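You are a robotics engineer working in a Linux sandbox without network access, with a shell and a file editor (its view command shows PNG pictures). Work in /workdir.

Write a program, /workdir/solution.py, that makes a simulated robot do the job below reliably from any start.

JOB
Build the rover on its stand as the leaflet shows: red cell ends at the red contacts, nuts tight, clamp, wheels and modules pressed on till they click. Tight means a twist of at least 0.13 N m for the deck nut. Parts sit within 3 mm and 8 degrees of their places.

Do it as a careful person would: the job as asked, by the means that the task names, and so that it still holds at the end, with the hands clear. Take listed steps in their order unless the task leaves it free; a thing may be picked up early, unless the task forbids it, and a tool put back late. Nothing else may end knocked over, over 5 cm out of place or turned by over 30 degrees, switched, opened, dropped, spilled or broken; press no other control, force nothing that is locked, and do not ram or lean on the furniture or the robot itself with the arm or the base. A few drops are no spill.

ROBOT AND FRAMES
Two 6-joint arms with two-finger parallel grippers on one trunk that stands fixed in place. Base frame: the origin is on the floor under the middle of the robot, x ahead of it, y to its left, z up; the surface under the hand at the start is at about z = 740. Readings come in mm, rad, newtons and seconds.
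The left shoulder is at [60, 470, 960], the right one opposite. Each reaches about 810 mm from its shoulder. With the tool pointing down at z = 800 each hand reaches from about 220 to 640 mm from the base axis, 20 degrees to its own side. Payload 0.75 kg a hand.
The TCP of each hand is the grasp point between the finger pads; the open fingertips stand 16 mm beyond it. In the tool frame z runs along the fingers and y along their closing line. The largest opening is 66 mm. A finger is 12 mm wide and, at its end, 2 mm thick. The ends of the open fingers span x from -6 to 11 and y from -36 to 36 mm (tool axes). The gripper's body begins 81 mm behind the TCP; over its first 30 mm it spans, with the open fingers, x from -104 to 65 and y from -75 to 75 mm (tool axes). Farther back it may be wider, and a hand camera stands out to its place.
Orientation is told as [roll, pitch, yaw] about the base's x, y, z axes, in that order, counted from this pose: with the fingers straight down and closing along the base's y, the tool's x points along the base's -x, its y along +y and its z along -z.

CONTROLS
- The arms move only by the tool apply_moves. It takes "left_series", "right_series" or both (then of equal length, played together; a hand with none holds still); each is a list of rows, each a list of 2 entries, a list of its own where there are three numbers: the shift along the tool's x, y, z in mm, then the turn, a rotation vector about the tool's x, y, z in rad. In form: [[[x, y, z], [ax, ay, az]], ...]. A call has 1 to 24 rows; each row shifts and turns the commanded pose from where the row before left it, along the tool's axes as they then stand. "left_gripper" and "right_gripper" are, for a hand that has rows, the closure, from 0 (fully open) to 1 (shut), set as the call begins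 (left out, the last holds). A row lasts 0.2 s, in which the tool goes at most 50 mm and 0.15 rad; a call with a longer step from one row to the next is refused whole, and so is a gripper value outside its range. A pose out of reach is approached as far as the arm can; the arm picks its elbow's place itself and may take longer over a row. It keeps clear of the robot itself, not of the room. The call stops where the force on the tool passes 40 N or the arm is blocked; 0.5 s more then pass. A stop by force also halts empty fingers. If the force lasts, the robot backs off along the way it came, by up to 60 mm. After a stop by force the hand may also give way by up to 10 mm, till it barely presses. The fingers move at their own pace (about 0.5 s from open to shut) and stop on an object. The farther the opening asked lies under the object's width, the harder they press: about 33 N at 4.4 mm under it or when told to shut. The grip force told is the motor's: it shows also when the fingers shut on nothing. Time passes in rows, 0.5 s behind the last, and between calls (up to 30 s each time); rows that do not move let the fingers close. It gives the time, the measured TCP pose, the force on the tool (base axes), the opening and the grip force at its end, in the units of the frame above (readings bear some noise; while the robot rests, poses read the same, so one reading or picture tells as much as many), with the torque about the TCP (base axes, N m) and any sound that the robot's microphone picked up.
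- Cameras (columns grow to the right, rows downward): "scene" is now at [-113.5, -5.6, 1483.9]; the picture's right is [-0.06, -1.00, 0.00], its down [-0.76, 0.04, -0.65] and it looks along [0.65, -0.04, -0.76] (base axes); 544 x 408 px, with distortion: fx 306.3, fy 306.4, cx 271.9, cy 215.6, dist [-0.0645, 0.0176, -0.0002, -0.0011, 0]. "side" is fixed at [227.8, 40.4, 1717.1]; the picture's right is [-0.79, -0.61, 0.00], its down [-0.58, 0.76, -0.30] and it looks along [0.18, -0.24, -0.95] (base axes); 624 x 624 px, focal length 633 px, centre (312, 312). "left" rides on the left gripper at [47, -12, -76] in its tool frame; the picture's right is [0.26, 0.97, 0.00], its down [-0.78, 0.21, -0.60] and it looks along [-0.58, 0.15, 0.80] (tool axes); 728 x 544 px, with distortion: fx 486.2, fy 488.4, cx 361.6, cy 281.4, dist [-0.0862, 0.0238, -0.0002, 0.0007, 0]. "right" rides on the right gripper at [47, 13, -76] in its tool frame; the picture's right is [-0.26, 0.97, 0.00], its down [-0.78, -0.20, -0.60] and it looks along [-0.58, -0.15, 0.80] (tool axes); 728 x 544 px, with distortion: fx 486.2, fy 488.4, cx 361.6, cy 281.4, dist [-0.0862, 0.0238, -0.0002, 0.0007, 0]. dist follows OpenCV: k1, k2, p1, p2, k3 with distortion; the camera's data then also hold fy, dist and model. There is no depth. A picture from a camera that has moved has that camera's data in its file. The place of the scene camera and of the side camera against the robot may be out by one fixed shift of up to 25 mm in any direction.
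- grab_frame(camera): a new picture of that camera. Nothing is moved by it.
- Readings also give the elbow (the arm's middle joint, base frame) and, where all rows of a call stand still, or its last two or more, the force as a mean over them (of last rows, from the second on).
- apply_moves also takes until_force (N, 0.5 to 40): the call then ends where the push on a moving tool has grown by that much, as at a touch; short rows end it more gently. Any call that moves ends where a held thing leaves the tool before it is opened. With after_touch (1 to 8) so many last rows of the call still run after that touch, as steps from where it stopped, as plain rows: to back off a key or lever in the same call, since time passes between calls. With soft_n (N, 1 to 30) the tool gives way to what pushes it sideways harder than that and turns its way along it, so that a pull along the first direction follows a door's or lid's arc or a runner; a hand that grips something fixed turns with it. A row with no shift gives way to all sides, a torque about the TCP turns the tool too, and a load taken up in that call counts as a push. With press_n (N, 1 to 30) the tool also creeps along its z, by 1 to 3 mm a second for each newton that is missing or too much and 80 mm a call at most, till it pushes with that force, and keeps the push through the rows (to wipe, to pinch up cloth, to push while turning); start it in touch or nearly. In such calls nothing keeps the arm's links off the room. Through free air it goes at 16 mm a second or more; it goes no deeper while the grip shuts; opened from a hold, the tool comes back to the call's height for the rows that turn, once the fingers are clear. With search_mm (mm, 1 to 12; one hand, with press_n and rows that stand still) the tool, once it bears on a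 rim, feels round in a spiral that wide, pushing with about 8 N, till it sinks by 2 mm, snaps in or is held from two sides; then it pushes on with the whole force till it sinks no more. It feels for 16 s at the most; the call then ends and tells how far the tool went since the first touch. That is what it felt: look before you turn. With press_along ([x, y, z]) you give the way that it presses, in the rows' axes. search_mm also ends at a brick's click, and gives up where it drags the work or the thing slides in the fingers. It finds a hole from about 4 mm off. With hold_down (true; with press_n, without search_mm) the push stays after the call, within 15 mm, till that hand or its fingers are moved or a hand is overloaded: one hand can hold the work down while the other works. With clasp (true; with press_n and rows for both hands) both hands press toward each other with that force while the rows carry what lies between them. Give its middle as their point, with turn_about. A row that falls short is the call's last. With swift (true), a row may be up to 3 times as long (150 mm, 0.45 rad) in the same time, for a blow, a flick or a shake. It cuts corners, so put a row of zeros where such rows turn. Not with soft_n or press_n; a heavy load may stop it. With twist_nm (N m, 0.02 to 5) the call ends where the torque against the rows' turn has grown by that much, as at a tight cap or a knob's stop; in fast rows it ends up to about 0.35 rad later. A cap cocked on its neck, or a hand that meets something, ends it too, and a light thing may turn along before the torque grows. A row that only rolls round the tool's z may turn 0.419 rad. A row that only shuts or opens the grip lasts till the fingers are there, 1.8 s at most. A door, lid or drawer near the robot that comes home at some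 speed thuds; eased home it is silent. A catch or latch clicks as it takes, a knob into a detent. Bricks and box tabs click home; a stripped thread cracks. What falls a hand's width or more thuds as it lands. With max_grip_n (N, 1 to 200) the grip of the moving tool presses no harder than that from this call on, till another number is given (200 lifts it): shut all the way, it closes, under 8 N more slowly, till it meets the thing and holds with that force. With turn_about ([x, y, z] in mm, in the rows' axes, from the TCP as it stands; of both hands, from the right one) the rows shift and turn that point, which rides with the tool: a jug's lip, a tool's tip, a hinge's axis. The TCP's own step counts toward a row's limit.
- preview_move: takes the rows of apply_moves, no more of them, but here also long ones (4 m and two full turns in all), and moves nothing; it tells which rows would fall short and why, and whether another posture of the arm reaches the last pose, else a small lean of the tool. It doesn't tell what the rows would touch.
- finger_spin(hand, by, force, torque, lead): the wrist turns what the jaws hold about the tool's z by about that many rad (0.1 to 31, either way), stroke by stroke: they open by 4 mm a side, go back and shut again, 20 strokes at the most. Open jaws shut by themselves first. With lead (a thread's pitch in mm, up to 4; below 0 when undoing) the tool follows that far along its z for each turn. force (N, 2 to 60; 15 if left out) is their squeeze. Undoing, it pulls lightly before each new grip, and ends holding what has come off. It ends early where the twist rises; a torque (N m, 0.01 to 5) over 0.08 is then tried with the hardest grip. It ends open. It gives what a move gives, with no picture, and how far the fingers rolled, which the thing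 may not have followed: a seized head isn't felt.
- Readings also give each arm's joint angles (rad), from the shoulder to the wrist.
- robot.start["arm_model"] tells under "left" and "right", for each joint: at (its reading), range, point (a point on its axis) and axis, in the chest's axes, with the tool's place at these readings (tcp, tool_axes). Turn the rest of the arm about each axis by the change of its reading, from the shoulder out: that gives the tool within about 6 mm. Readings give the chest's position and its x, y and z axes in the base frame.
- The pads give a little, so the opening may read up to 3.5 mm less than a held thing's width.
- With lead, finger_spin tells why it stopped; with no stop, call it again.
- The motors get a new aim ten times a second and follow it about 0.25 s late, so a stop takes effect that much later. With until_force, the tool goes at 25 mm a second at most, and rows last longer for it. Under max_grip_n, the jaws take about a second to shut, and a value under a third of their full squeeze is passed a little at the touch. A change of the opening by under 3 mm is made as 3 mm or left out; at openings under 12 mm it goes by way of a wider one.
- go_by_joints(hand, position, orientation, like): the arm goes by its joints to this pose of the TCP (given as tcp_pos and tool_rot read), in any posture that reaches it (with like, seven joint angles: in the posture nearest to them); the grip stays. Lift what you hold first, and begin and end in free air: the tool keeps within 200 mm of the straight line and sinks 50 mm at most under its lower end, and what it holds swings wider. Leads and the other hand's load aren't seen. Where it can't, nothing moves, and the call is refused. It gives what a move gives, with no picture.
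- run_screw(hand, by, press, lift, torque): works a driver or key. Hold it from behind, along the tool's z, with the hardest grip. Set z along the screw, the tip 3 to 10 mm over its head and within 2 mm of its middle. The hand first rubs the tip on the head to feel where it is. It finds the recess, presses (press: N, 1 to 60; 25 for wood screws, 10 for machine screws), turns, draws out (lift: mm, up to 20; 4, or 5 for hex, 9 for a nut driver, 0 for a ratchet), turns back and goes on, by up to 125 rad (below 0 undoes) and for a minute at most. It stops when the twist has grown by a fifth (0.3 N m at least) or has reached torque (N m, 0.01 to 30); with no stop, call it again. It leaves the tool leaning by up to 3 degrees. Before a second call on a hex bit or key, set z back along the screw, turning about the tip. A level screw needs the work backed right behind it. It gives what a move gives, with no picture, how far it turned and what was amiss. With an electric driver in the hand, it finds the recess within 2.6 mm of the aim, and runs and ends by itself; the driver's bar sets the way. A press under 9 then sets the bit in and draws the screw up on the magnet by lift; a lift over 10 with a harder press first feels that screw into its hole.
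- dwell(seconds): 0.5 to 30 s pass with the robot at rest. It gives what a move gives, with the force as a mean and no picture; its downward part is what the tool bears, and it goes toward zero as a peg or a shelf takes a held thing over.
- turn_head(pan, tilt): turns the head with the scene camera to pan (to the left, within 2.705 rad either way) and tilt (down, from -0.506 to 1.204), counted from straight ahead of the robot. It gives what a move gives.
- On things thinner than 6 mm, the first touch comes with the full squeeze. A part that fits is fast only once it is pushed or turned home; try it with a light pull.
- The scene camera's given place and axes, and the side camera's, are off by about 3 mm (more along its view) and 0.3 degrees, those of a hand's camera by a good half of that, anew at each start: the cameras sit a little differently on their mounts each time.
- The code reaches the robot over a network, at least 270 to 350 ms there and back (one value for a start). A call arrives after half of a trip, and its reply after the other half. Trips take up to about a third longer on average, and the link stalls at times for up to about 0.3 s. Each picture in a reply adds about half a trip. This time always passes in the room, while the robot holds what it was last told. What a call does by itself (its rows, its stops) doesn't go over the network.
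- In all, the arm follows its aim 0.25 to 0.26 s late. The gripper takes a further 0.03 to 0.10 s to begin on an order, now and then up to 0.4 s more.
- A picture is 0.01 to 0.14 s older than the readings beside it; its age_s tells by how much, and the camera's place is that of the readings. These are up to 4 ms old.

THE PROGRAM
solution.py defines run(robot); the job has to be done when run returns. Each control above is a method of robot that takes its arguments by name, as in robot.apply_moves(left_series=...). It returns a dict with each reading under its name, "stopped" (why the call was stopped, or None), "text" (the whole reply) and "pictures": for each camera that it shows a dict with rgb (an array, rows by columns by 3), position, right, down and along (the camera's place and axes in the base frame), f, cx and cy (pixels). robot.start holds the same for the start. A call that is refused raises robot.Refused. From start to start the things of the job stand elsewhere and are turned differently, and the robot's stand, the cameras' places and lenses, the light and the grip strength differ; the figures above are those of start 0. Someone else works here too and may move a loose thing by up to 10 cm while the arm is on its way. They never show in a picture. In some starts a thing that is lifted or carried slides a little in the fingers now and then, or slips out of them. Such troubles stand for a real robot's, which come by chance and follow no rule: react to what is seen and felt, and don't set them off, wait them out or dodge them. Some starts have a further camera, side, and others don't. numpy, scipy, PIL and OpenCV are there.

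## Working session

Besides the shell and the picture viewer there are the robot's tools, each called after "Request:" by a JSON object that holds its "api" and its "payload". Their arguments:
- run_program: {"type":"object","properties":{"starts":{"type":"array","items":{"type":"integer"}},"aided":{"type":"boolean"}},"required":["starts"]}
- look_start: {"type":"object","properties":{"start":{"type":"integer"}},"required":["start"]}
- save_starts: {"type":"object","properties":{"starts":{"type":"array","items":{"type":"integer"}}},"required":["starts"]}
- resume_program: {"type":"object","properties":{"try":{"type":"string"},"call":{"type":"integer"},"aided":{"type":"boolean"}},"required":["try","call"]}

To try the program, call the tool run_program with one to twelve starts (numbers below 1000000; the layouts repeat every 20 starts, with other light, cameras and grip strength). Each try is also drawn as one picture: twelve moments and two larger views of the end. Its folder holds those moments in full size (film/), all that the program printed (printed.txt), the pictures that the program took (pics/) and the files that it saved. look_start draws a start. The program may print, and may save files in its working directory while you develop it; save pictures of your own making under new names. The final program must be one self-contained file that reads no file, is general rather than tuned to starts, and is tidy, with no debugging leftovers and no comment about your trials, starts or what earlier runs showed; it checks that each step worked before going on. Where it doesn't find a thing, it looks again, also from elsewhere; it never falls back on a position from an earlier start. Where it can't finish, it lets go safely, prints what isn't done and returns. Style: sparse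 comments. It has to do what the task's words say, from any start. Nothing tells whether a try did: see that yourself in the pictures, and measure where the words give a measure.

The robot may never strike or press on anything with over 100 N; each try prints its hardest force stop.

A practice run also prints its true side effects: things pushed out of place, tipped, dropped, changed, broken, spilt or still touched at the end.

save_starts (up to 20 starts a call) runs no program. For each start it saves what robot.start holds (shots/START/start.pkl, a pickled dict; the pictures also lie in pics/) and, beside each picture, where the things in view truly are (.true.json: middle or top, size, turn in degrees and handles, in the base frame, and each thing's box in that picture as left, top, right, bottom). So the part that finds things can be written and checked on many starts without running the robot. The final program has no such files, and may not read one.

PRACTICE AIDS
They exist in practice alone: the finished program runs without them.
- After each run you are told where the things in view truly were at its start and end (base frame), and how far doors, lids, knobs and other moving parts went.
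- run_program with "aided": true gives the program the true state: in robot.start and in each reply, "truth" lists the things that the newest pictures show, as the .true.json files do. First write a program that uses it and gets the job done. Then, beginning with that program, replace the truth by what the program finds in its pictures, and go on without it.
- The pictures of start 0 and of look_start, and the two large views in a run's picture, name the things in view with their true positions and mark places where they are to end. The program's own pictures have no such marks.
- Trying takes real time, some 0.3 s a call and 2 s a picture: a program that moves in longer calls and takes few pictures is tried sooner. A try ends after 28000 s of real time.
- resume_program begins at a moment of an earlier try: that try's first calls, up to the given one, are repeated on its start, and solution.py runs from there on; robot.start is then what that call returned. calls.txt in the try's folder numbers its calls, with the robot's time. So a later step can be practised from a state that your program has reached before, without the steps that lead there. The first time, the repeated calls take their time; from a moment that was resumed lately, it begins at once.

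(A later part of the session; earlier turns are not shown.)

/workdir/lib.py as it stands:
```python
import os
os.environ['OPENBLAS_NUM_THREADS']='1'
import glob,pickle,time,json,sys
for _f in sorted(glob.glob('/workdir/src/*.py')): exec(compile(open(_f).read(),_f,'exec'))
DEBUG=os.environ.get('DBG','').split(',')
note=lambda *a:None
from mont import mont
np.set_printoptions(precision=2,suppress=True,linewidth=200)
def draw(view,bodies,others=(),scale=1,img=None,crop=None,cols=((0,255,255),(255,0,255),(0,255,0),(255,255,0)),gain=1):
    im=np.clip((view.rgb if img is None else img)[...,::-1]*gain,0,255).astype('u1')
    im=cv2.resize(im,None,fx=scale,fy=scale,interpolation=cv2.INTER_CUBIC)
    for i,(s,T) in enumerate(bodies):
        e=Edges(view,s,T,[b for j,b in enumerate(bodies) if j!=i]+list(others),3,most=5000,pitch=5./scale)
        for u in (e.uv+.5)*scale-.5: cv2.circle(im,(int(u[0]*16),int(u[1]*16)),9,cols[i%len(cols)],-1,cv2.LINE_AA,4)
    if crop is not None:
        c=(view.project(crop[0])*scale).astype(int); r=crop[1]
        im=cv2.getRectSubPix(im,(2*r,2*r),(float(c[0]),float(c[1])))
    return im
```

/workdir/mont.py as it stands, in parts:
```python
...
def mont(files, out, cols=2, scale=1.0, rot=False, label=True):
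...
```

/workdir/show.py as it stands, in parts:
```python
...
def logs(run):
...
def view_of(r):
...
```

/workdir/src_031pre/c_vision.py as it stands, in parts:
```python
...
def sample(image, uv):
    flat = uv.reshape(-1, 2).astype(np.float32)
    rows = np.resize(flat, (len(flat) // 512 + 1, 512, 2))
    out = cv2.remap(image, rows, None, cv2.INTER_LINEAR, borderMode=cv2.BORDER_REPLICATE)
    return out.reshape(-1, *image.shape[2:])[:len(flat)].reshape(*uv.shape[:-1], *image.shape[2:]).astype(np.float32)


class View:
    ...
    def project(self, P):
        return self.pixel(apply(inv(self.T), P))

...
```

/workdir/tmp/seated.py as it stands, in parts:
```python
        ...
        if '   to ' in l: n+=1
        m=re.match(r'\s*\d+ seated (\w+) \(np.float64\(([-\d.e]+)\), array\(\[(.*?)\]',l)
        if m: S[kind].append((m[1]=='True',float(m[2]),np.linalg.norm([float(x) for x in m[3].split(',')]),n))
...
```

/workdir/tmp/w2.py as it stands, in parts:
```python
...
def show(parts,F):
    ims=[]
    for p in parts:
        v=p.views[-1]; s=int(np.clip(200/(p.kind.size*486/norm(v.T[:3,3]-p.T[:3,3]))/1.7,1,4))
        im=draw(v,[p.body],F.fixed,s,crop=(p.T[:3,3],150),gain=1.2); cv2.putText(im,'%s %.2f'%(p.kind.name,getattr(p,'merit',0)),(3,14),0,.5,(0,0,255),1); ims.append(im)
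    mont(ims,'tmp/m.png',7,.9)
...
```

View /workdir/tmp/m.png

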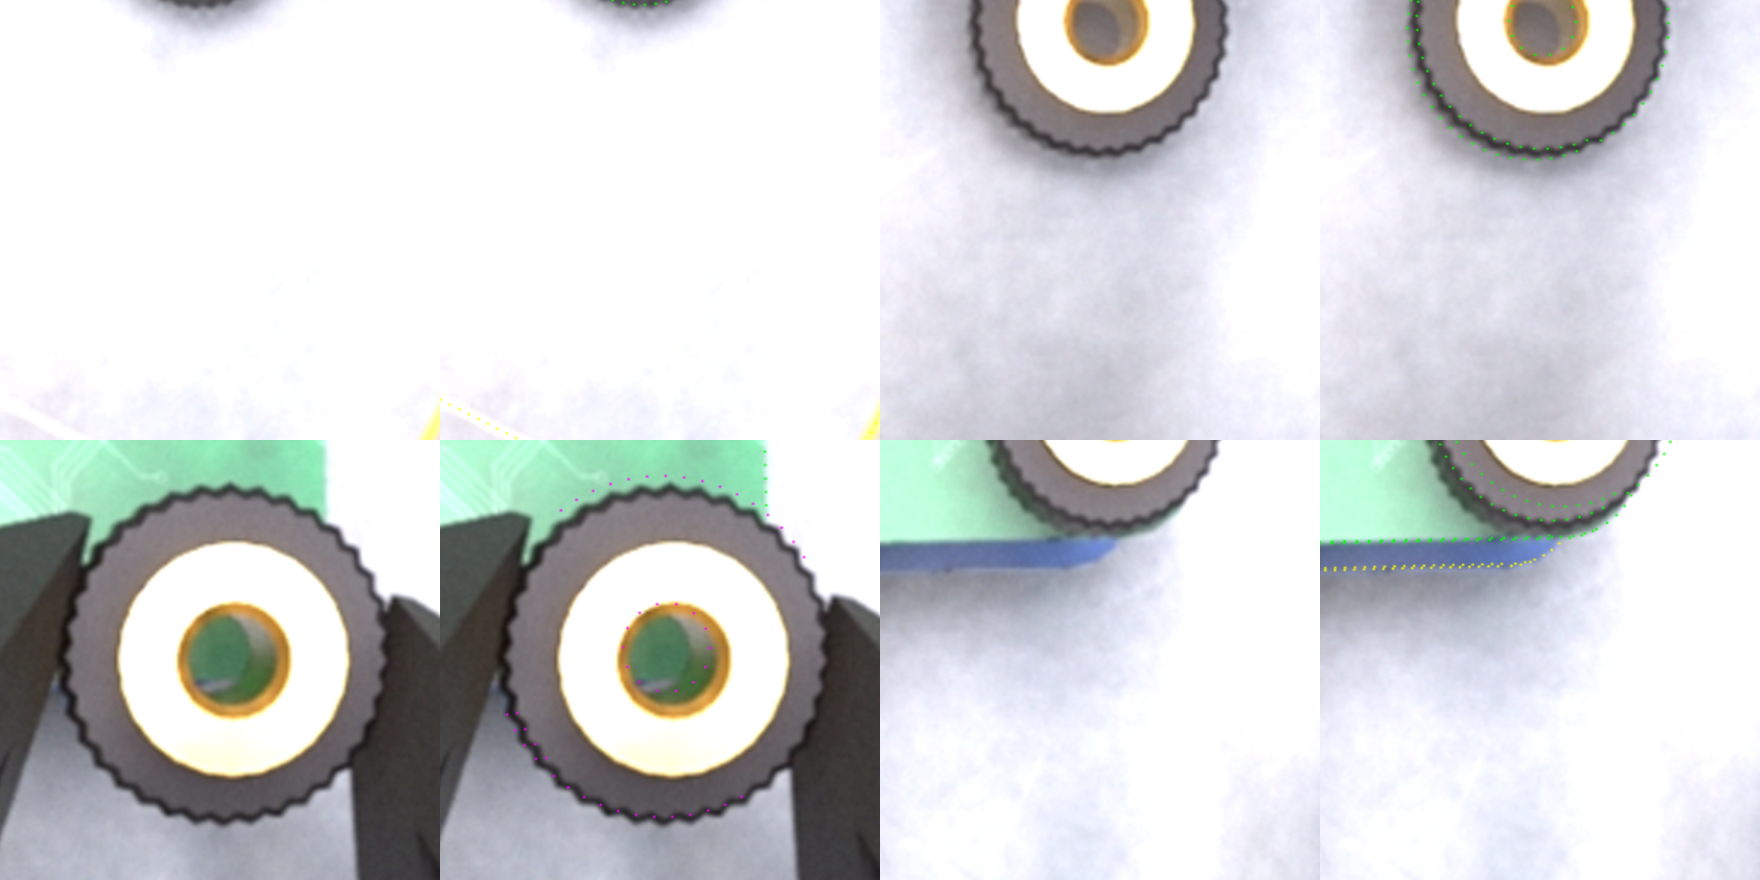

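```bash
cd /workdir && cat > tmp/q5.py <<'E'
from lib import *
import show
L=show.logs('034_start219'); ims=[]
for c,at in ((958,(9,-360,4)),(1176,(-80,64,7)),(1178,(-80,64,7)),(1400,(-73,44,67)),(1517,(-73,69,9)),(1519,(-73,69,9))):
    v=show.view_of(L[c]); ims.append(draw(v,[],scale=3,img=v.raw,crop=(np.array(at,float),200)))
    P=np.array(at)+[[4.8*np.cos(a),4.8*np.sin(a),5] for a in range(7)]
    print(c,np.median(sample(v.rgb,v.project(P)),0),np.median(sample(v.raw.astype(np.float32),v.project(P)),0))
mont(ims,'/workdir/tmp/m.png',3,1)
E
./py tmp/q5.py; sed -n 1,30p src/e_kit.py
```

```text
958 [26. 26. 28.] [25.98 25.81 27.34]
1176 [255. 254. 211.] [255.   254.45 211.46]
1178 [255. 255. 236.] [254.79 254.91 235.92]
1400 [227. 230. 229.] [226.62 230.3  229.37]
1517 [88. 86. 91.] [87.97 85.97 91.48]
1519 [77. 73. 78.] [76.74 73.58 78.59]
# ---------------------------------------------------------------- the kit

GREY, GREEN, BLUE, RED, BLACK = (147, 149, 152), (83, 121, 102), (58, 88, 140), (188, 64, 60), (40, 40, 42)
WHITE, GOLD, STEEL, CREAM = (215, 213, 208), (200, 165, 80), (215, 215, 210), (222, 220, 212)
YELLOW, ORANGE, BRASS, PURPLE = (222, 182, 55), (225, 150, 58), (200, 165, 90), (85, 60, 130)
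BOARD, NAVY, SLATE, DARK, CHIP = (55, 110, 77), (25, 45, 55), (45, 75, 115), (52, 50, 51), (60, 61, 65)
THREADED = (90, 90, 85)
BOTH = (-1, 1)
TABLE_Z, FLOOR_Z, MAT_X, MAT_Y = -8., 24.1, (-135.4, 133.4), 350.
STUDS = [(73.05, -34.), (73.05, 34.), (-73.05, -44.), (-73.05, 44.)]
CELL_SEATS = {-21.: -1, -57.: 1}
HOLDER = (19., -308.4)


def around(middle, half):
    return middle - half, middle + half


def disc(at, z, radius, colour):
    return rod(at, around(z, .04), radius, colour)


def socket(x, y, height, wall=2.):
    long_x = (x[0] - wall, x[1] + wall)
    return sum([box(long_x, (v, v + s * wall), (0, height), DARK) + box((u, u + s * wall), y, (0, height), DARK)
                for u, v, s in zip(x, y, BOTH)], [])


def stud(at, base):
    return (rod(at, (53.7 - base, 65.3 - base), 2.45, THREADED) + rod(at, (65.3 - base, 67.15 - base), 1.5, THREADED)
```

View /workdir/tmp/m.png

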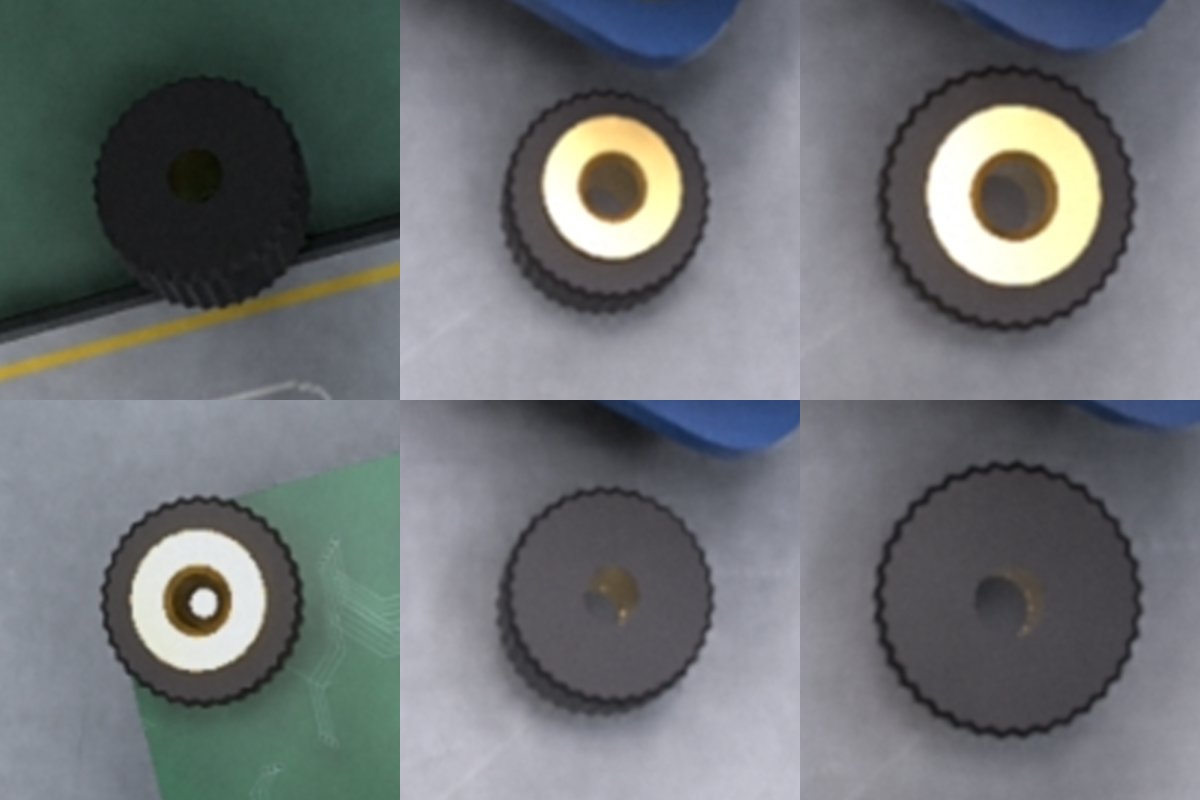

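```bash
cd /workdir && f(){ cat runs/034_start$1/out.txt | sed 's/np.float64//g; s/array//g; s/  */ /g' | awk -v a=$2 -v b=$3 '($1>=a && $1<=b) ' | grep -v -e stroke -e " look" -e " to " | cut -c1-190; echo; }; f 210 185 285; f 218 265 290; f 201 92 110; f 203 131 230
```

```text
192 == saved h call 192 real 411 cpu 68
192 plan motor right True ((2.0335205164323664), 0) 0.0 [ 0.34 0. -0.94] [ 0.34 0. -0.94] [ 44.06 -39.84 35.1 ] [-20.23 0. 20.47]
195 review motor True 0.74 [-0.12 -0.09 -0.02 0. -0. 0.01]
197 review motor True 0.74 [0.03 0.03 0.03 0. 0. 0. ]
204 at grasp [ 0.63 0.17 -0.19 -0. 0.01 0. ] [-1.9 -1.7 -0.7]
205 width 18.7 20
208 load 95 0.38 0.65 [ 0.51 0.04 0.12 -0.04 2.23 -0.31] [ 1.99 0.05 0.77 -0.91 20.93 1.94]
211 load 98 0.68 0.68 [-0. 0. -0.11 -0.15 0.26 0.13] [ 0. -0. -0.1 -0.45 0.8 0.38]
224 load 98 0.65 0.66 [-0.01 0.01 -0.06 -0.29 0.1 0.19] [-0.08 -0.03 0.16 -1.49 5.84 0.7 ]
232 load 98 0.65 0.67 [-0. -0.01 -0.13 -0.24 0.71 0.01] [ 0.01 -0.01 -0.15 -0.89 3.4 0.68]
240 load 98 0.64 0.67 [-0.01 -0.01 -0.07 -0.26 0.25 -0. ] [-0. -0.01 -0.11 -0.6 2.03 0.39]
240 seated False ((0.014848157645868554), ([-0.28, -0.05, 0. ])) [-1.8 -2.9 -1.3]
244 inspect (124, (0.48), ([ 0.28, -0.16, -0.06, 0.04, -2.93, 3.51])) (118, (0.62), ([ 0.34, -0.05, 0.49, 25.56, -30.95, 1.57]))
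244 DONE motor
244 == saved 0 call 244 real 480 cpu 74
244 plan motor
244 plan motor
244 plan motor
244 plan motor
244 plan motor
249 TROUBLE the motor was not where it should be
249 plan motor left True ((2.1108403371634465), 0) 0.0 [ 0.34 -0. -0.94] [ 0.34 -0. -0.94] [43.75 39.9 35.1 ] [-20.23 0. -20.47]
252 review motor True 0.68 [-0.24 -0.01 0.06 -0. 0. 0. ]
254 review motor True 0.68 [ 0.06 0.07 -0.01 -0. 0. 0. ]
261 at grasp [-0.38 0.39 -1.06 -0. 0. 0. ] [-1.4 0.8 -1.1]
262 width 18.7 20
265 load 81 0.58 0.67 [-1.05 0.53 0.41 -0.68 -0.82 0.31] [-1.44 0.61 1.15 -1.59 29.04 -1.8 ]
268 load 81 0.57 0.70 [-1.06 0.14 0.5 -0.63 -1.2 0.37] [-1.39 0.23 1.13 -0.64 22.87 -2.02]
282 load 81 0.55 0.66 [-1.05 0.12 0.45 -0.6 -0.61 0.3 ] [-1.37 0.19 0.95 -1.22 24.04 -1.53]
282 seated False ((1.677897078823868), ([ 0.56, -0.57, 0. ])) [ 0.7 -1.2 -0.3]

266 load 102 0.60 0.64 [ 0.8 0.02 0.56 -0.41 -1.41 1.4 ] [ 0.89 -0.04 0.75 -3.54 -16.5 2.49]
269 load 101 0.60 0.63 [ 0.79 -0.05 0.59 -0.57 -1.89 1.43] [ 0.85 -0.11 0.79 -2.26 -12.95 3.08]
269 seated False ((0.5495491002319639), ([0.08, 0.3 , 0. ])) [-1.2 -1.6 -0.4]
273 inspect (174, (0.6), ([ 0.07, 0.43, 0.01, -3.22, -2.44, 2.6 ])) (174, (0.61), ([ 0.22, 0.44, -0.21, -7.25, -22.62, -0.48]))
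273 DONE motor
273 == saved 0 call 273 real 528 cpu 81
273 plan motor
273 plan motor
273 plan motor
273 plan motor
273 plan motor
273 plan motor
278 TROUBLE the motor was not where it should be
278 plan motor left True ((1.9616701217382713), 0) 0.0 [ 0.34 0. -0.94] [ 0.34 -0. -0.94] [44.1 40.06 35.1 ] [-20.23 0. -20.47]
281 review motor True 0.70 [-0.19 -0.02 0.06 -0. 0. 0. ]
283 review motor True 0.68 [ 0.08 0.05 -0.02 0. -0. 0. ]
290 at grasp [ 0.86 -0.01 -0.95 -0. 0. 0. ] [-1.8 1.4 1.2]

 93 load 102 0.46 0.54 [-0.04 0. -0.05 0.28 -2.08 0.67] [ 0.58 0.03 -0.7 0.82 -56.56 -0.66]
 93 seated False ((0.9557615569863458), ([0.55, 0.59, 0. ])) [-1. -1.2 -0.2]
 97 inspect (140, (0.5), ([ 0.26, 0.08, -0.05, -1.47, -1.77, 3.3 ])) (117, (0.64), ([ 0.35, 0.22, 1. , 34.6 , -17.17, 3.1 ]))
 97 DONE motor
 97 == saved 0 call 97 real 242 cpu 38
 97 plan motor
 97 plan motor
 97 plan motor
 97 plan motor
103 TROUBLE the motor was not where it should be
103 plan motor left True ((2.0496243719522034), 0) 0.0 [ 0.34 -0. -0.94] [ 0.34 0. -0.94] [44.24 40.13 35.1 ] [-20.23 0. -20.47]
106 review motor True 0.67 [-0.11 -0.03 0.04 -0. 0. 0. ]
108 review motor True 0.71 [ 0.04 0.01 -0. 0. 0. -0. ]

131 inspect (117, (0.56), ([-0.36, -0.23, 0.13, -0.96, 2.98, -0.7 ])) (117, (0.65), ([ -0.39, -0.12, -0.44, -31.86, 6.44, 1.96]))
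131 DONE motor
131 == saved 1 call 131 real 283 cpu 43
131 plan clamp right True ((9.99101324187551), 0) -0.45 [ 0.05 0.5 -0.87] [-0. 0.5 -0.87] [43.88 0.33 51.1 ] [ -0. 24.36 -11.34]
134 review clamp True 1.26 [ 0.02 0.01 -0.09 -0. 0. 0. ]
136 review clamp True 1.35 [-0.01 -0.05 0. -0. -0. 0. ]
142 at grasp [-0.57 0.07 -0.36 0. 0. 0. ] [-4. -3.8 1.7]
143 width 13.2 14.1
146 load 96 0.36 0.48 [ 0.08 0.13 -0.14 -1.69 -3.41 4.81] [ 1.11 0.24 -1.94 1.32 -48.95 10.03]
149 load 98 0.36 0.47 [ 0.08 0.08 -0.14 -1.15 -3. 4.48] [ 1.11 0.2 -1.9 2.61 -46.07 9.79]
160 load 99 0.36 0.49 [ 0.15 0.03 -0.25 -0.97 -0.82 3.59] [ 1.2 0.21 -2.09 1.41 -25. 9.12]
167 load 99 0.37 0.48 [ 0.17 -0.05 -0.29 -0.92 -0.31 3.44] [ 1.35 0.17 -1.96 1.6 -16.69 8.03]
174 load 101 0.41 0.49 [ 0.11 -0.16 -0.19 -0.63 -2.1 3.77] [ 0.91 0.07 -1.69 4.63 -14.34 8.05]
176 load 102 0.43 0.50 [ 0.1 -0.18 -0.17 -1.03 -2.96 4.23] [ 0.8 0.02 -1.38 5.2 -18.85 7.22]
187 load 102 0.38 0.50 [ 0.16 -0.11 -0.28 -0.68 -0.36 3.1 ] [ 1.06 0.14 -1.77 2.96 -4.28 6.75]
194 load 100 0.40 0.49 [ 0.12 -0.15 -0.21 0.02 -0.23 2.27] [ 0.74 0.02 -1.28 6.33 -5.26 6.46]
201 load 99 0.40 0.50 [ 0.18 -0.1 -0.31 -0.24 1.69 2.09] [ 1.28 0.16 -1.62 3.36 6.23 6.34]
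203 load 98 0.41 0.50 [ 0.15 -0.12 -0.27 -0.17 1.25 2.13] [ 1.07 0.17 -1.73 4.25 6.2 6.27]
214 load 99 0.40 0.50 [ 0.18 -0.1 -0.3 0.12 2.39 1.63] [ 1.08 0.15 -1.6 4.07 9.79 5.76]
221 load 100 0.40 0.50 [ 0.18 -0.1 -0.3 0.13 2.52 1.54] [ 0.97 0.15 -1.64 4.04 12.04 5.65]
228 load 97 0.46 0.49 [ 0.08 -0.15 -0.15 1.36 1.58 1. ] [ 0.68 0.06 -1.18 5.96 14.83 6.22]
```

```bash
cd /workdir && cat tmp/ld2.py; sed -n 1,60p src/c_vision.py | head -120; grep -n "class Fit" -A75 src/c_vision.py
```

```text
from show import *
import sys,types,lib
class H: pass
for d in sorted(glob.glob('/workdir/runs/%s*'%sys.argv[1])):
    run=d.split('/')[-1]; L=logs(run); prev=None; out={'left':[],'right':[]}
    for c,r in L.items():
        ld=r['load']; first=ld and prev!=ld[0]; prev=ld and ld[0]
        if not first: continue
        k=KINDS[ld[0]]; v=view_of(r); h=H(); h.load=Part(k,ld[1]); h.tool=lambda r=r:r['tool']; h.arm=H(); h.arm.width=r['width']
        h.first_grip=h.grip=inv(r['tool'])@ld[1]; h.pinch=(np.array([3.3,0,10]),r['width']+1)
        w=H(); w.finder=Finder.__new__(Finder); w.finder.table=ORIGIN; w.bodies=lambda *a,r=r:bodies_of(r)+[(CHASSIS,r['chassis'])]
        g0=h.grip; Handler.feel_load(w,h,v); f=lib.feel_load_fits[1]
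        D=inv(r['tool'])@f.T@inv(g0); e=apply(D,h.pinch[0])-h.pinch[0]
        out[r['hand']].append('%s%.1f'%(ld[0][:2],e[1]))
    for s,v in out.items(): print(run[-3:],s[0],' '.join(v[:18]))
# ---------------------------------------------------------------- pictures

TONES = np.array([[1 / 3, 1 / 3, 1 / 3], [1., -1, 0], [0, -1, 1.]])


def tones(rgb):
    """Log brightness and two log colour ratios."""
    return np.log(np.asarray(rgb, np.float32) + 14) @ TONES.T.astype(np.float32)


def sample(image, uv):
    flat = uv.reshape(-1, 2).astype(np.float32)
    rows = np.resize(flat, (len(flat) // 512 + 1, 512, 2))
    out = cv2.remap(image, rows, None, cv2.INTER_LINEAR, borderMode=cv2.BORDER_REPLICATE)
    return out.reshape(-1, *image.shape[2:])[:len(flat)].reshape(*uv.shape[:-1], *image.shape[2:]).astype(np.float32)


class View:
    """A picture; T is its camera's pose in the frame that things are looked for in."""

    def __init__(self, picture):
        self.rgb = cv2.GaussianBlur(np.ascontiguousarray(picture['rgb']), (0, 0), .7)
        self.focal = np.array([picture['f'], picture.get('fy', picture['f'])])
        self.middle = np.array([picture['cx'], picture['cy']])
        self.dist = np.array(picture.get('dist', np.zeros(5)), float)
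        axes = np.array([picture['right'], picture['down'], picture['along']]).T
        self.T = pose(picture['position'], Rotation.from_matrix(axes).as_matrix())
        self.free = np.zeros(self.rgb.shape[:2], np.uint8)
        self.free[3:-3, 3:-3] = 1

    def pixel(self, X):
        """Pixels of points given in the camera's axes."""
        z = np.maximum(X[..., 2], 1.)
        x, y = X[..., 0] / z, X[..., 1] / z
        k1, k2, p1, p2, k3 = self.dist
        r = np.minimum(x * x + y * y, 1.5)
        return np.stack([x * k + 2 * p1 * x * y + p2 * (r + 2 * x * x),
                         y * k + 2 * p2 * x * y + p1 * (r + 2 * y * y)], -1) * self.focal + self.middle

    def project(self, P):
        return self.pixel(apply(inv(self.T), P))

    def rays(self, uv):
        K = np.array([[self.focal[0], 0, self.middle[0]], [0, self.focal[1], self.middle[1]], [0, 0, 1]])
        xy = cv2.undistortPoints(np.asarray(uv, float).reshape(-1, 1, 2), K, self.dist)[:, 0]
        return unit(np.c_[xy, np.ones(len(xy))]) @ self.T[:3, :3].T

    def on_level(self, uv, z):
        d = self.rays(uv)
        return self.T[:3, 3] + d * ((z - self.T[2, 3]) / d[:, 2:])

    def shows(self, uv):
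        u, v = np.moveaxis(np.clip(uv, 0, np.array(self.free.shape[::-1]) - 1).round().astype(int), -1, 0)
        return self.free[v, u] > 0


def shaded(scene, which, normal):
    return scene.colour[which] * (.5 + .5 * np.clip(normal[:, 2:], -.2, 1))

129:class Fit:
130-    """Pose of a shape that agrees best with the pictures, starting from T with covariance cov (its own axes).
131-
132-    The edge points together count for no more than `worth` independent ones.
133-    """
134-    NOISE = 1.6
135-
136-    def __init__(self, shape, T, cov, views, others=(), tries=1200, most=900, worth=1e4):
137-        self.T, start = T, T
138-        stiff = np.linalg.inv(cov)
139-        self.info, self.count, self.score, self.share = np.zeros((6, 6)), 0, 0., 0.
140-        for first in (True, False, False):
141-            sets = [Edges(v, shape, self.T, others, 5, most) for v in views]
142-            J = np.vstack([e.J for e in sets])
143-            if len(J) < 8:
144-                return
145-            reach = int(np.clip(2.5 * np.sqrt(np.percentile(((J @ cov) * J).sum(1), 70)), 5, 36))
146-            if first and reach > 5:
147-                sets = [Edges(v, shape, self.T, others, reach, most) for v in views]
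148-            offset, merit = np.vstack([e.offset for e in sets]), np.vstack([e.merit for e in sets])
149-            before, excess = change(start, self.T), max(1, len(J) / worth)
150-            seeds = self._seeds(J, offset, merit, cov, reach, tries) if first else [np.zeros(6)]
151-            results = [self._settle(J, offset, merit, stiff * excess, before, d, first) for d in seeds]
152-            self.score, d, weight = max(results, key=lambda r: r[0])
153-            self.T = self.T @ step(d)
154-            self.info = J.T @ (J * weight[:, None]) / self.NOISE ** 2 / max(excess, len(J) / 120)
155-            self.count, self.share = len(J), weight.mean()
156-            if not first and np.percentile(np.abs(J @ d), 90) < 1:
157-                break
158-
159-    @staticmethod
160-    def _seeds(J, offset, merit, cov, reach, tries):
161-        few = np.linspace(0, len(J) - 1, min(len(J), 300)).astype(int)
162-        grid = np.arange(-reach - 1, reach + 2)
163-        table = (merit[few, :, None] * np.exp(-.5 * ((grid - offset[few, :, None]) / (1 + reach / 10)) ** 2)).max(1)
164-        table[:, [0, -1]] = 0
165-        z = np.random.default_rng(0).normal(size=(tries, 6)) * np.linspace(0, 1.3, tries)[:, None] ** .3
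166-        d = z @ np.linalg.cholesky(cov).T
167-        moved = J[few] @ d.T
168-        score = np.take_along_axis(table, np.clip(moved.round().astype(int) + reach + 1, 0, len(grid) - 1), 1).sum(0)
169-        seeds = [np.zeros(6)]
170-        for _ in range(7):
171-            k = score.argmax()
172-            seeds.append(d[k])
173-            score[np.abs(moved - moved[:, k:k + 1]).mean(0) < 1 + reach / 12] = -1
174-        return seeds
175-
176-    def _settle(self, J, offset, merit, stiff, before, d, wide):
177-        for width in (3.5, 2.8, 2.2, 1.7, 1.3, 1., 1.) if wide else (1.5, 1.2, 1., .9, .9):
178-            miss = offset - (J @ d)[:, None]
179-            like = merit / (1 + (miss / width) ** 2 / 2) ** 2
180-            pick = like.argmax(1)[:, None]
181-            weight, aim = np.take_along_axis(like, pick, 1)[:, 0], np.take_along_axis(offset, pick, 1)[:, 0]
182-            w = weight / (self.NOISE * width) ** 2
183-            d = np.linalg.solve(J.T @ (J * w[:, None]) + stiff, J.T @ (w * aim) - stiff @ before)
184-        return weight.sum() - (d + before) @ stiff @ (d + before) * .5, d, weight
185-
186-
187-def misfit(seen, expected, hue=.06, darker=.36, brighter=.2):
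188-    """How badly tones agree with the expected ones."""
189-    d = seen - expected
190-    off = (d[..., 1] ** 2 + d[..., 2] ** 2) / (hue + .2 * norm(expected[..., 1:])) ** 2
191-    return np.log1p((off + (d[..., 0] / np.where(d[..., 0] < 0, darker, brighter)) ** 2) / 2)
192-
193-
194-def unlikeness(seen, rgb, white):
195-    """Misfit of tones with a colour that may be paled by glare, or mirror the light if it is bright."""
196-    rgb = np.asarray(rgb, np.float32)
197-    plain, pale, mirror = (misfit(seen, tones(np.minimum(c, white)))
198-                           for c in (rgb, rgb + 34, rgb * np.where(rgb[..., :1] > 150, 2.3, .7)))
199-    return np.minimum(np.minimum(plain, 2.5), .15 + np.minimum(pale, mirror))
200-
201-
202-def skin(shape, T, eye, n=16):
203-    """Points of a placed shape that an eye sees, their colours, and the area that each stands for."""
204-    R = swing(EZ, T[:3, 3] - eye)
```

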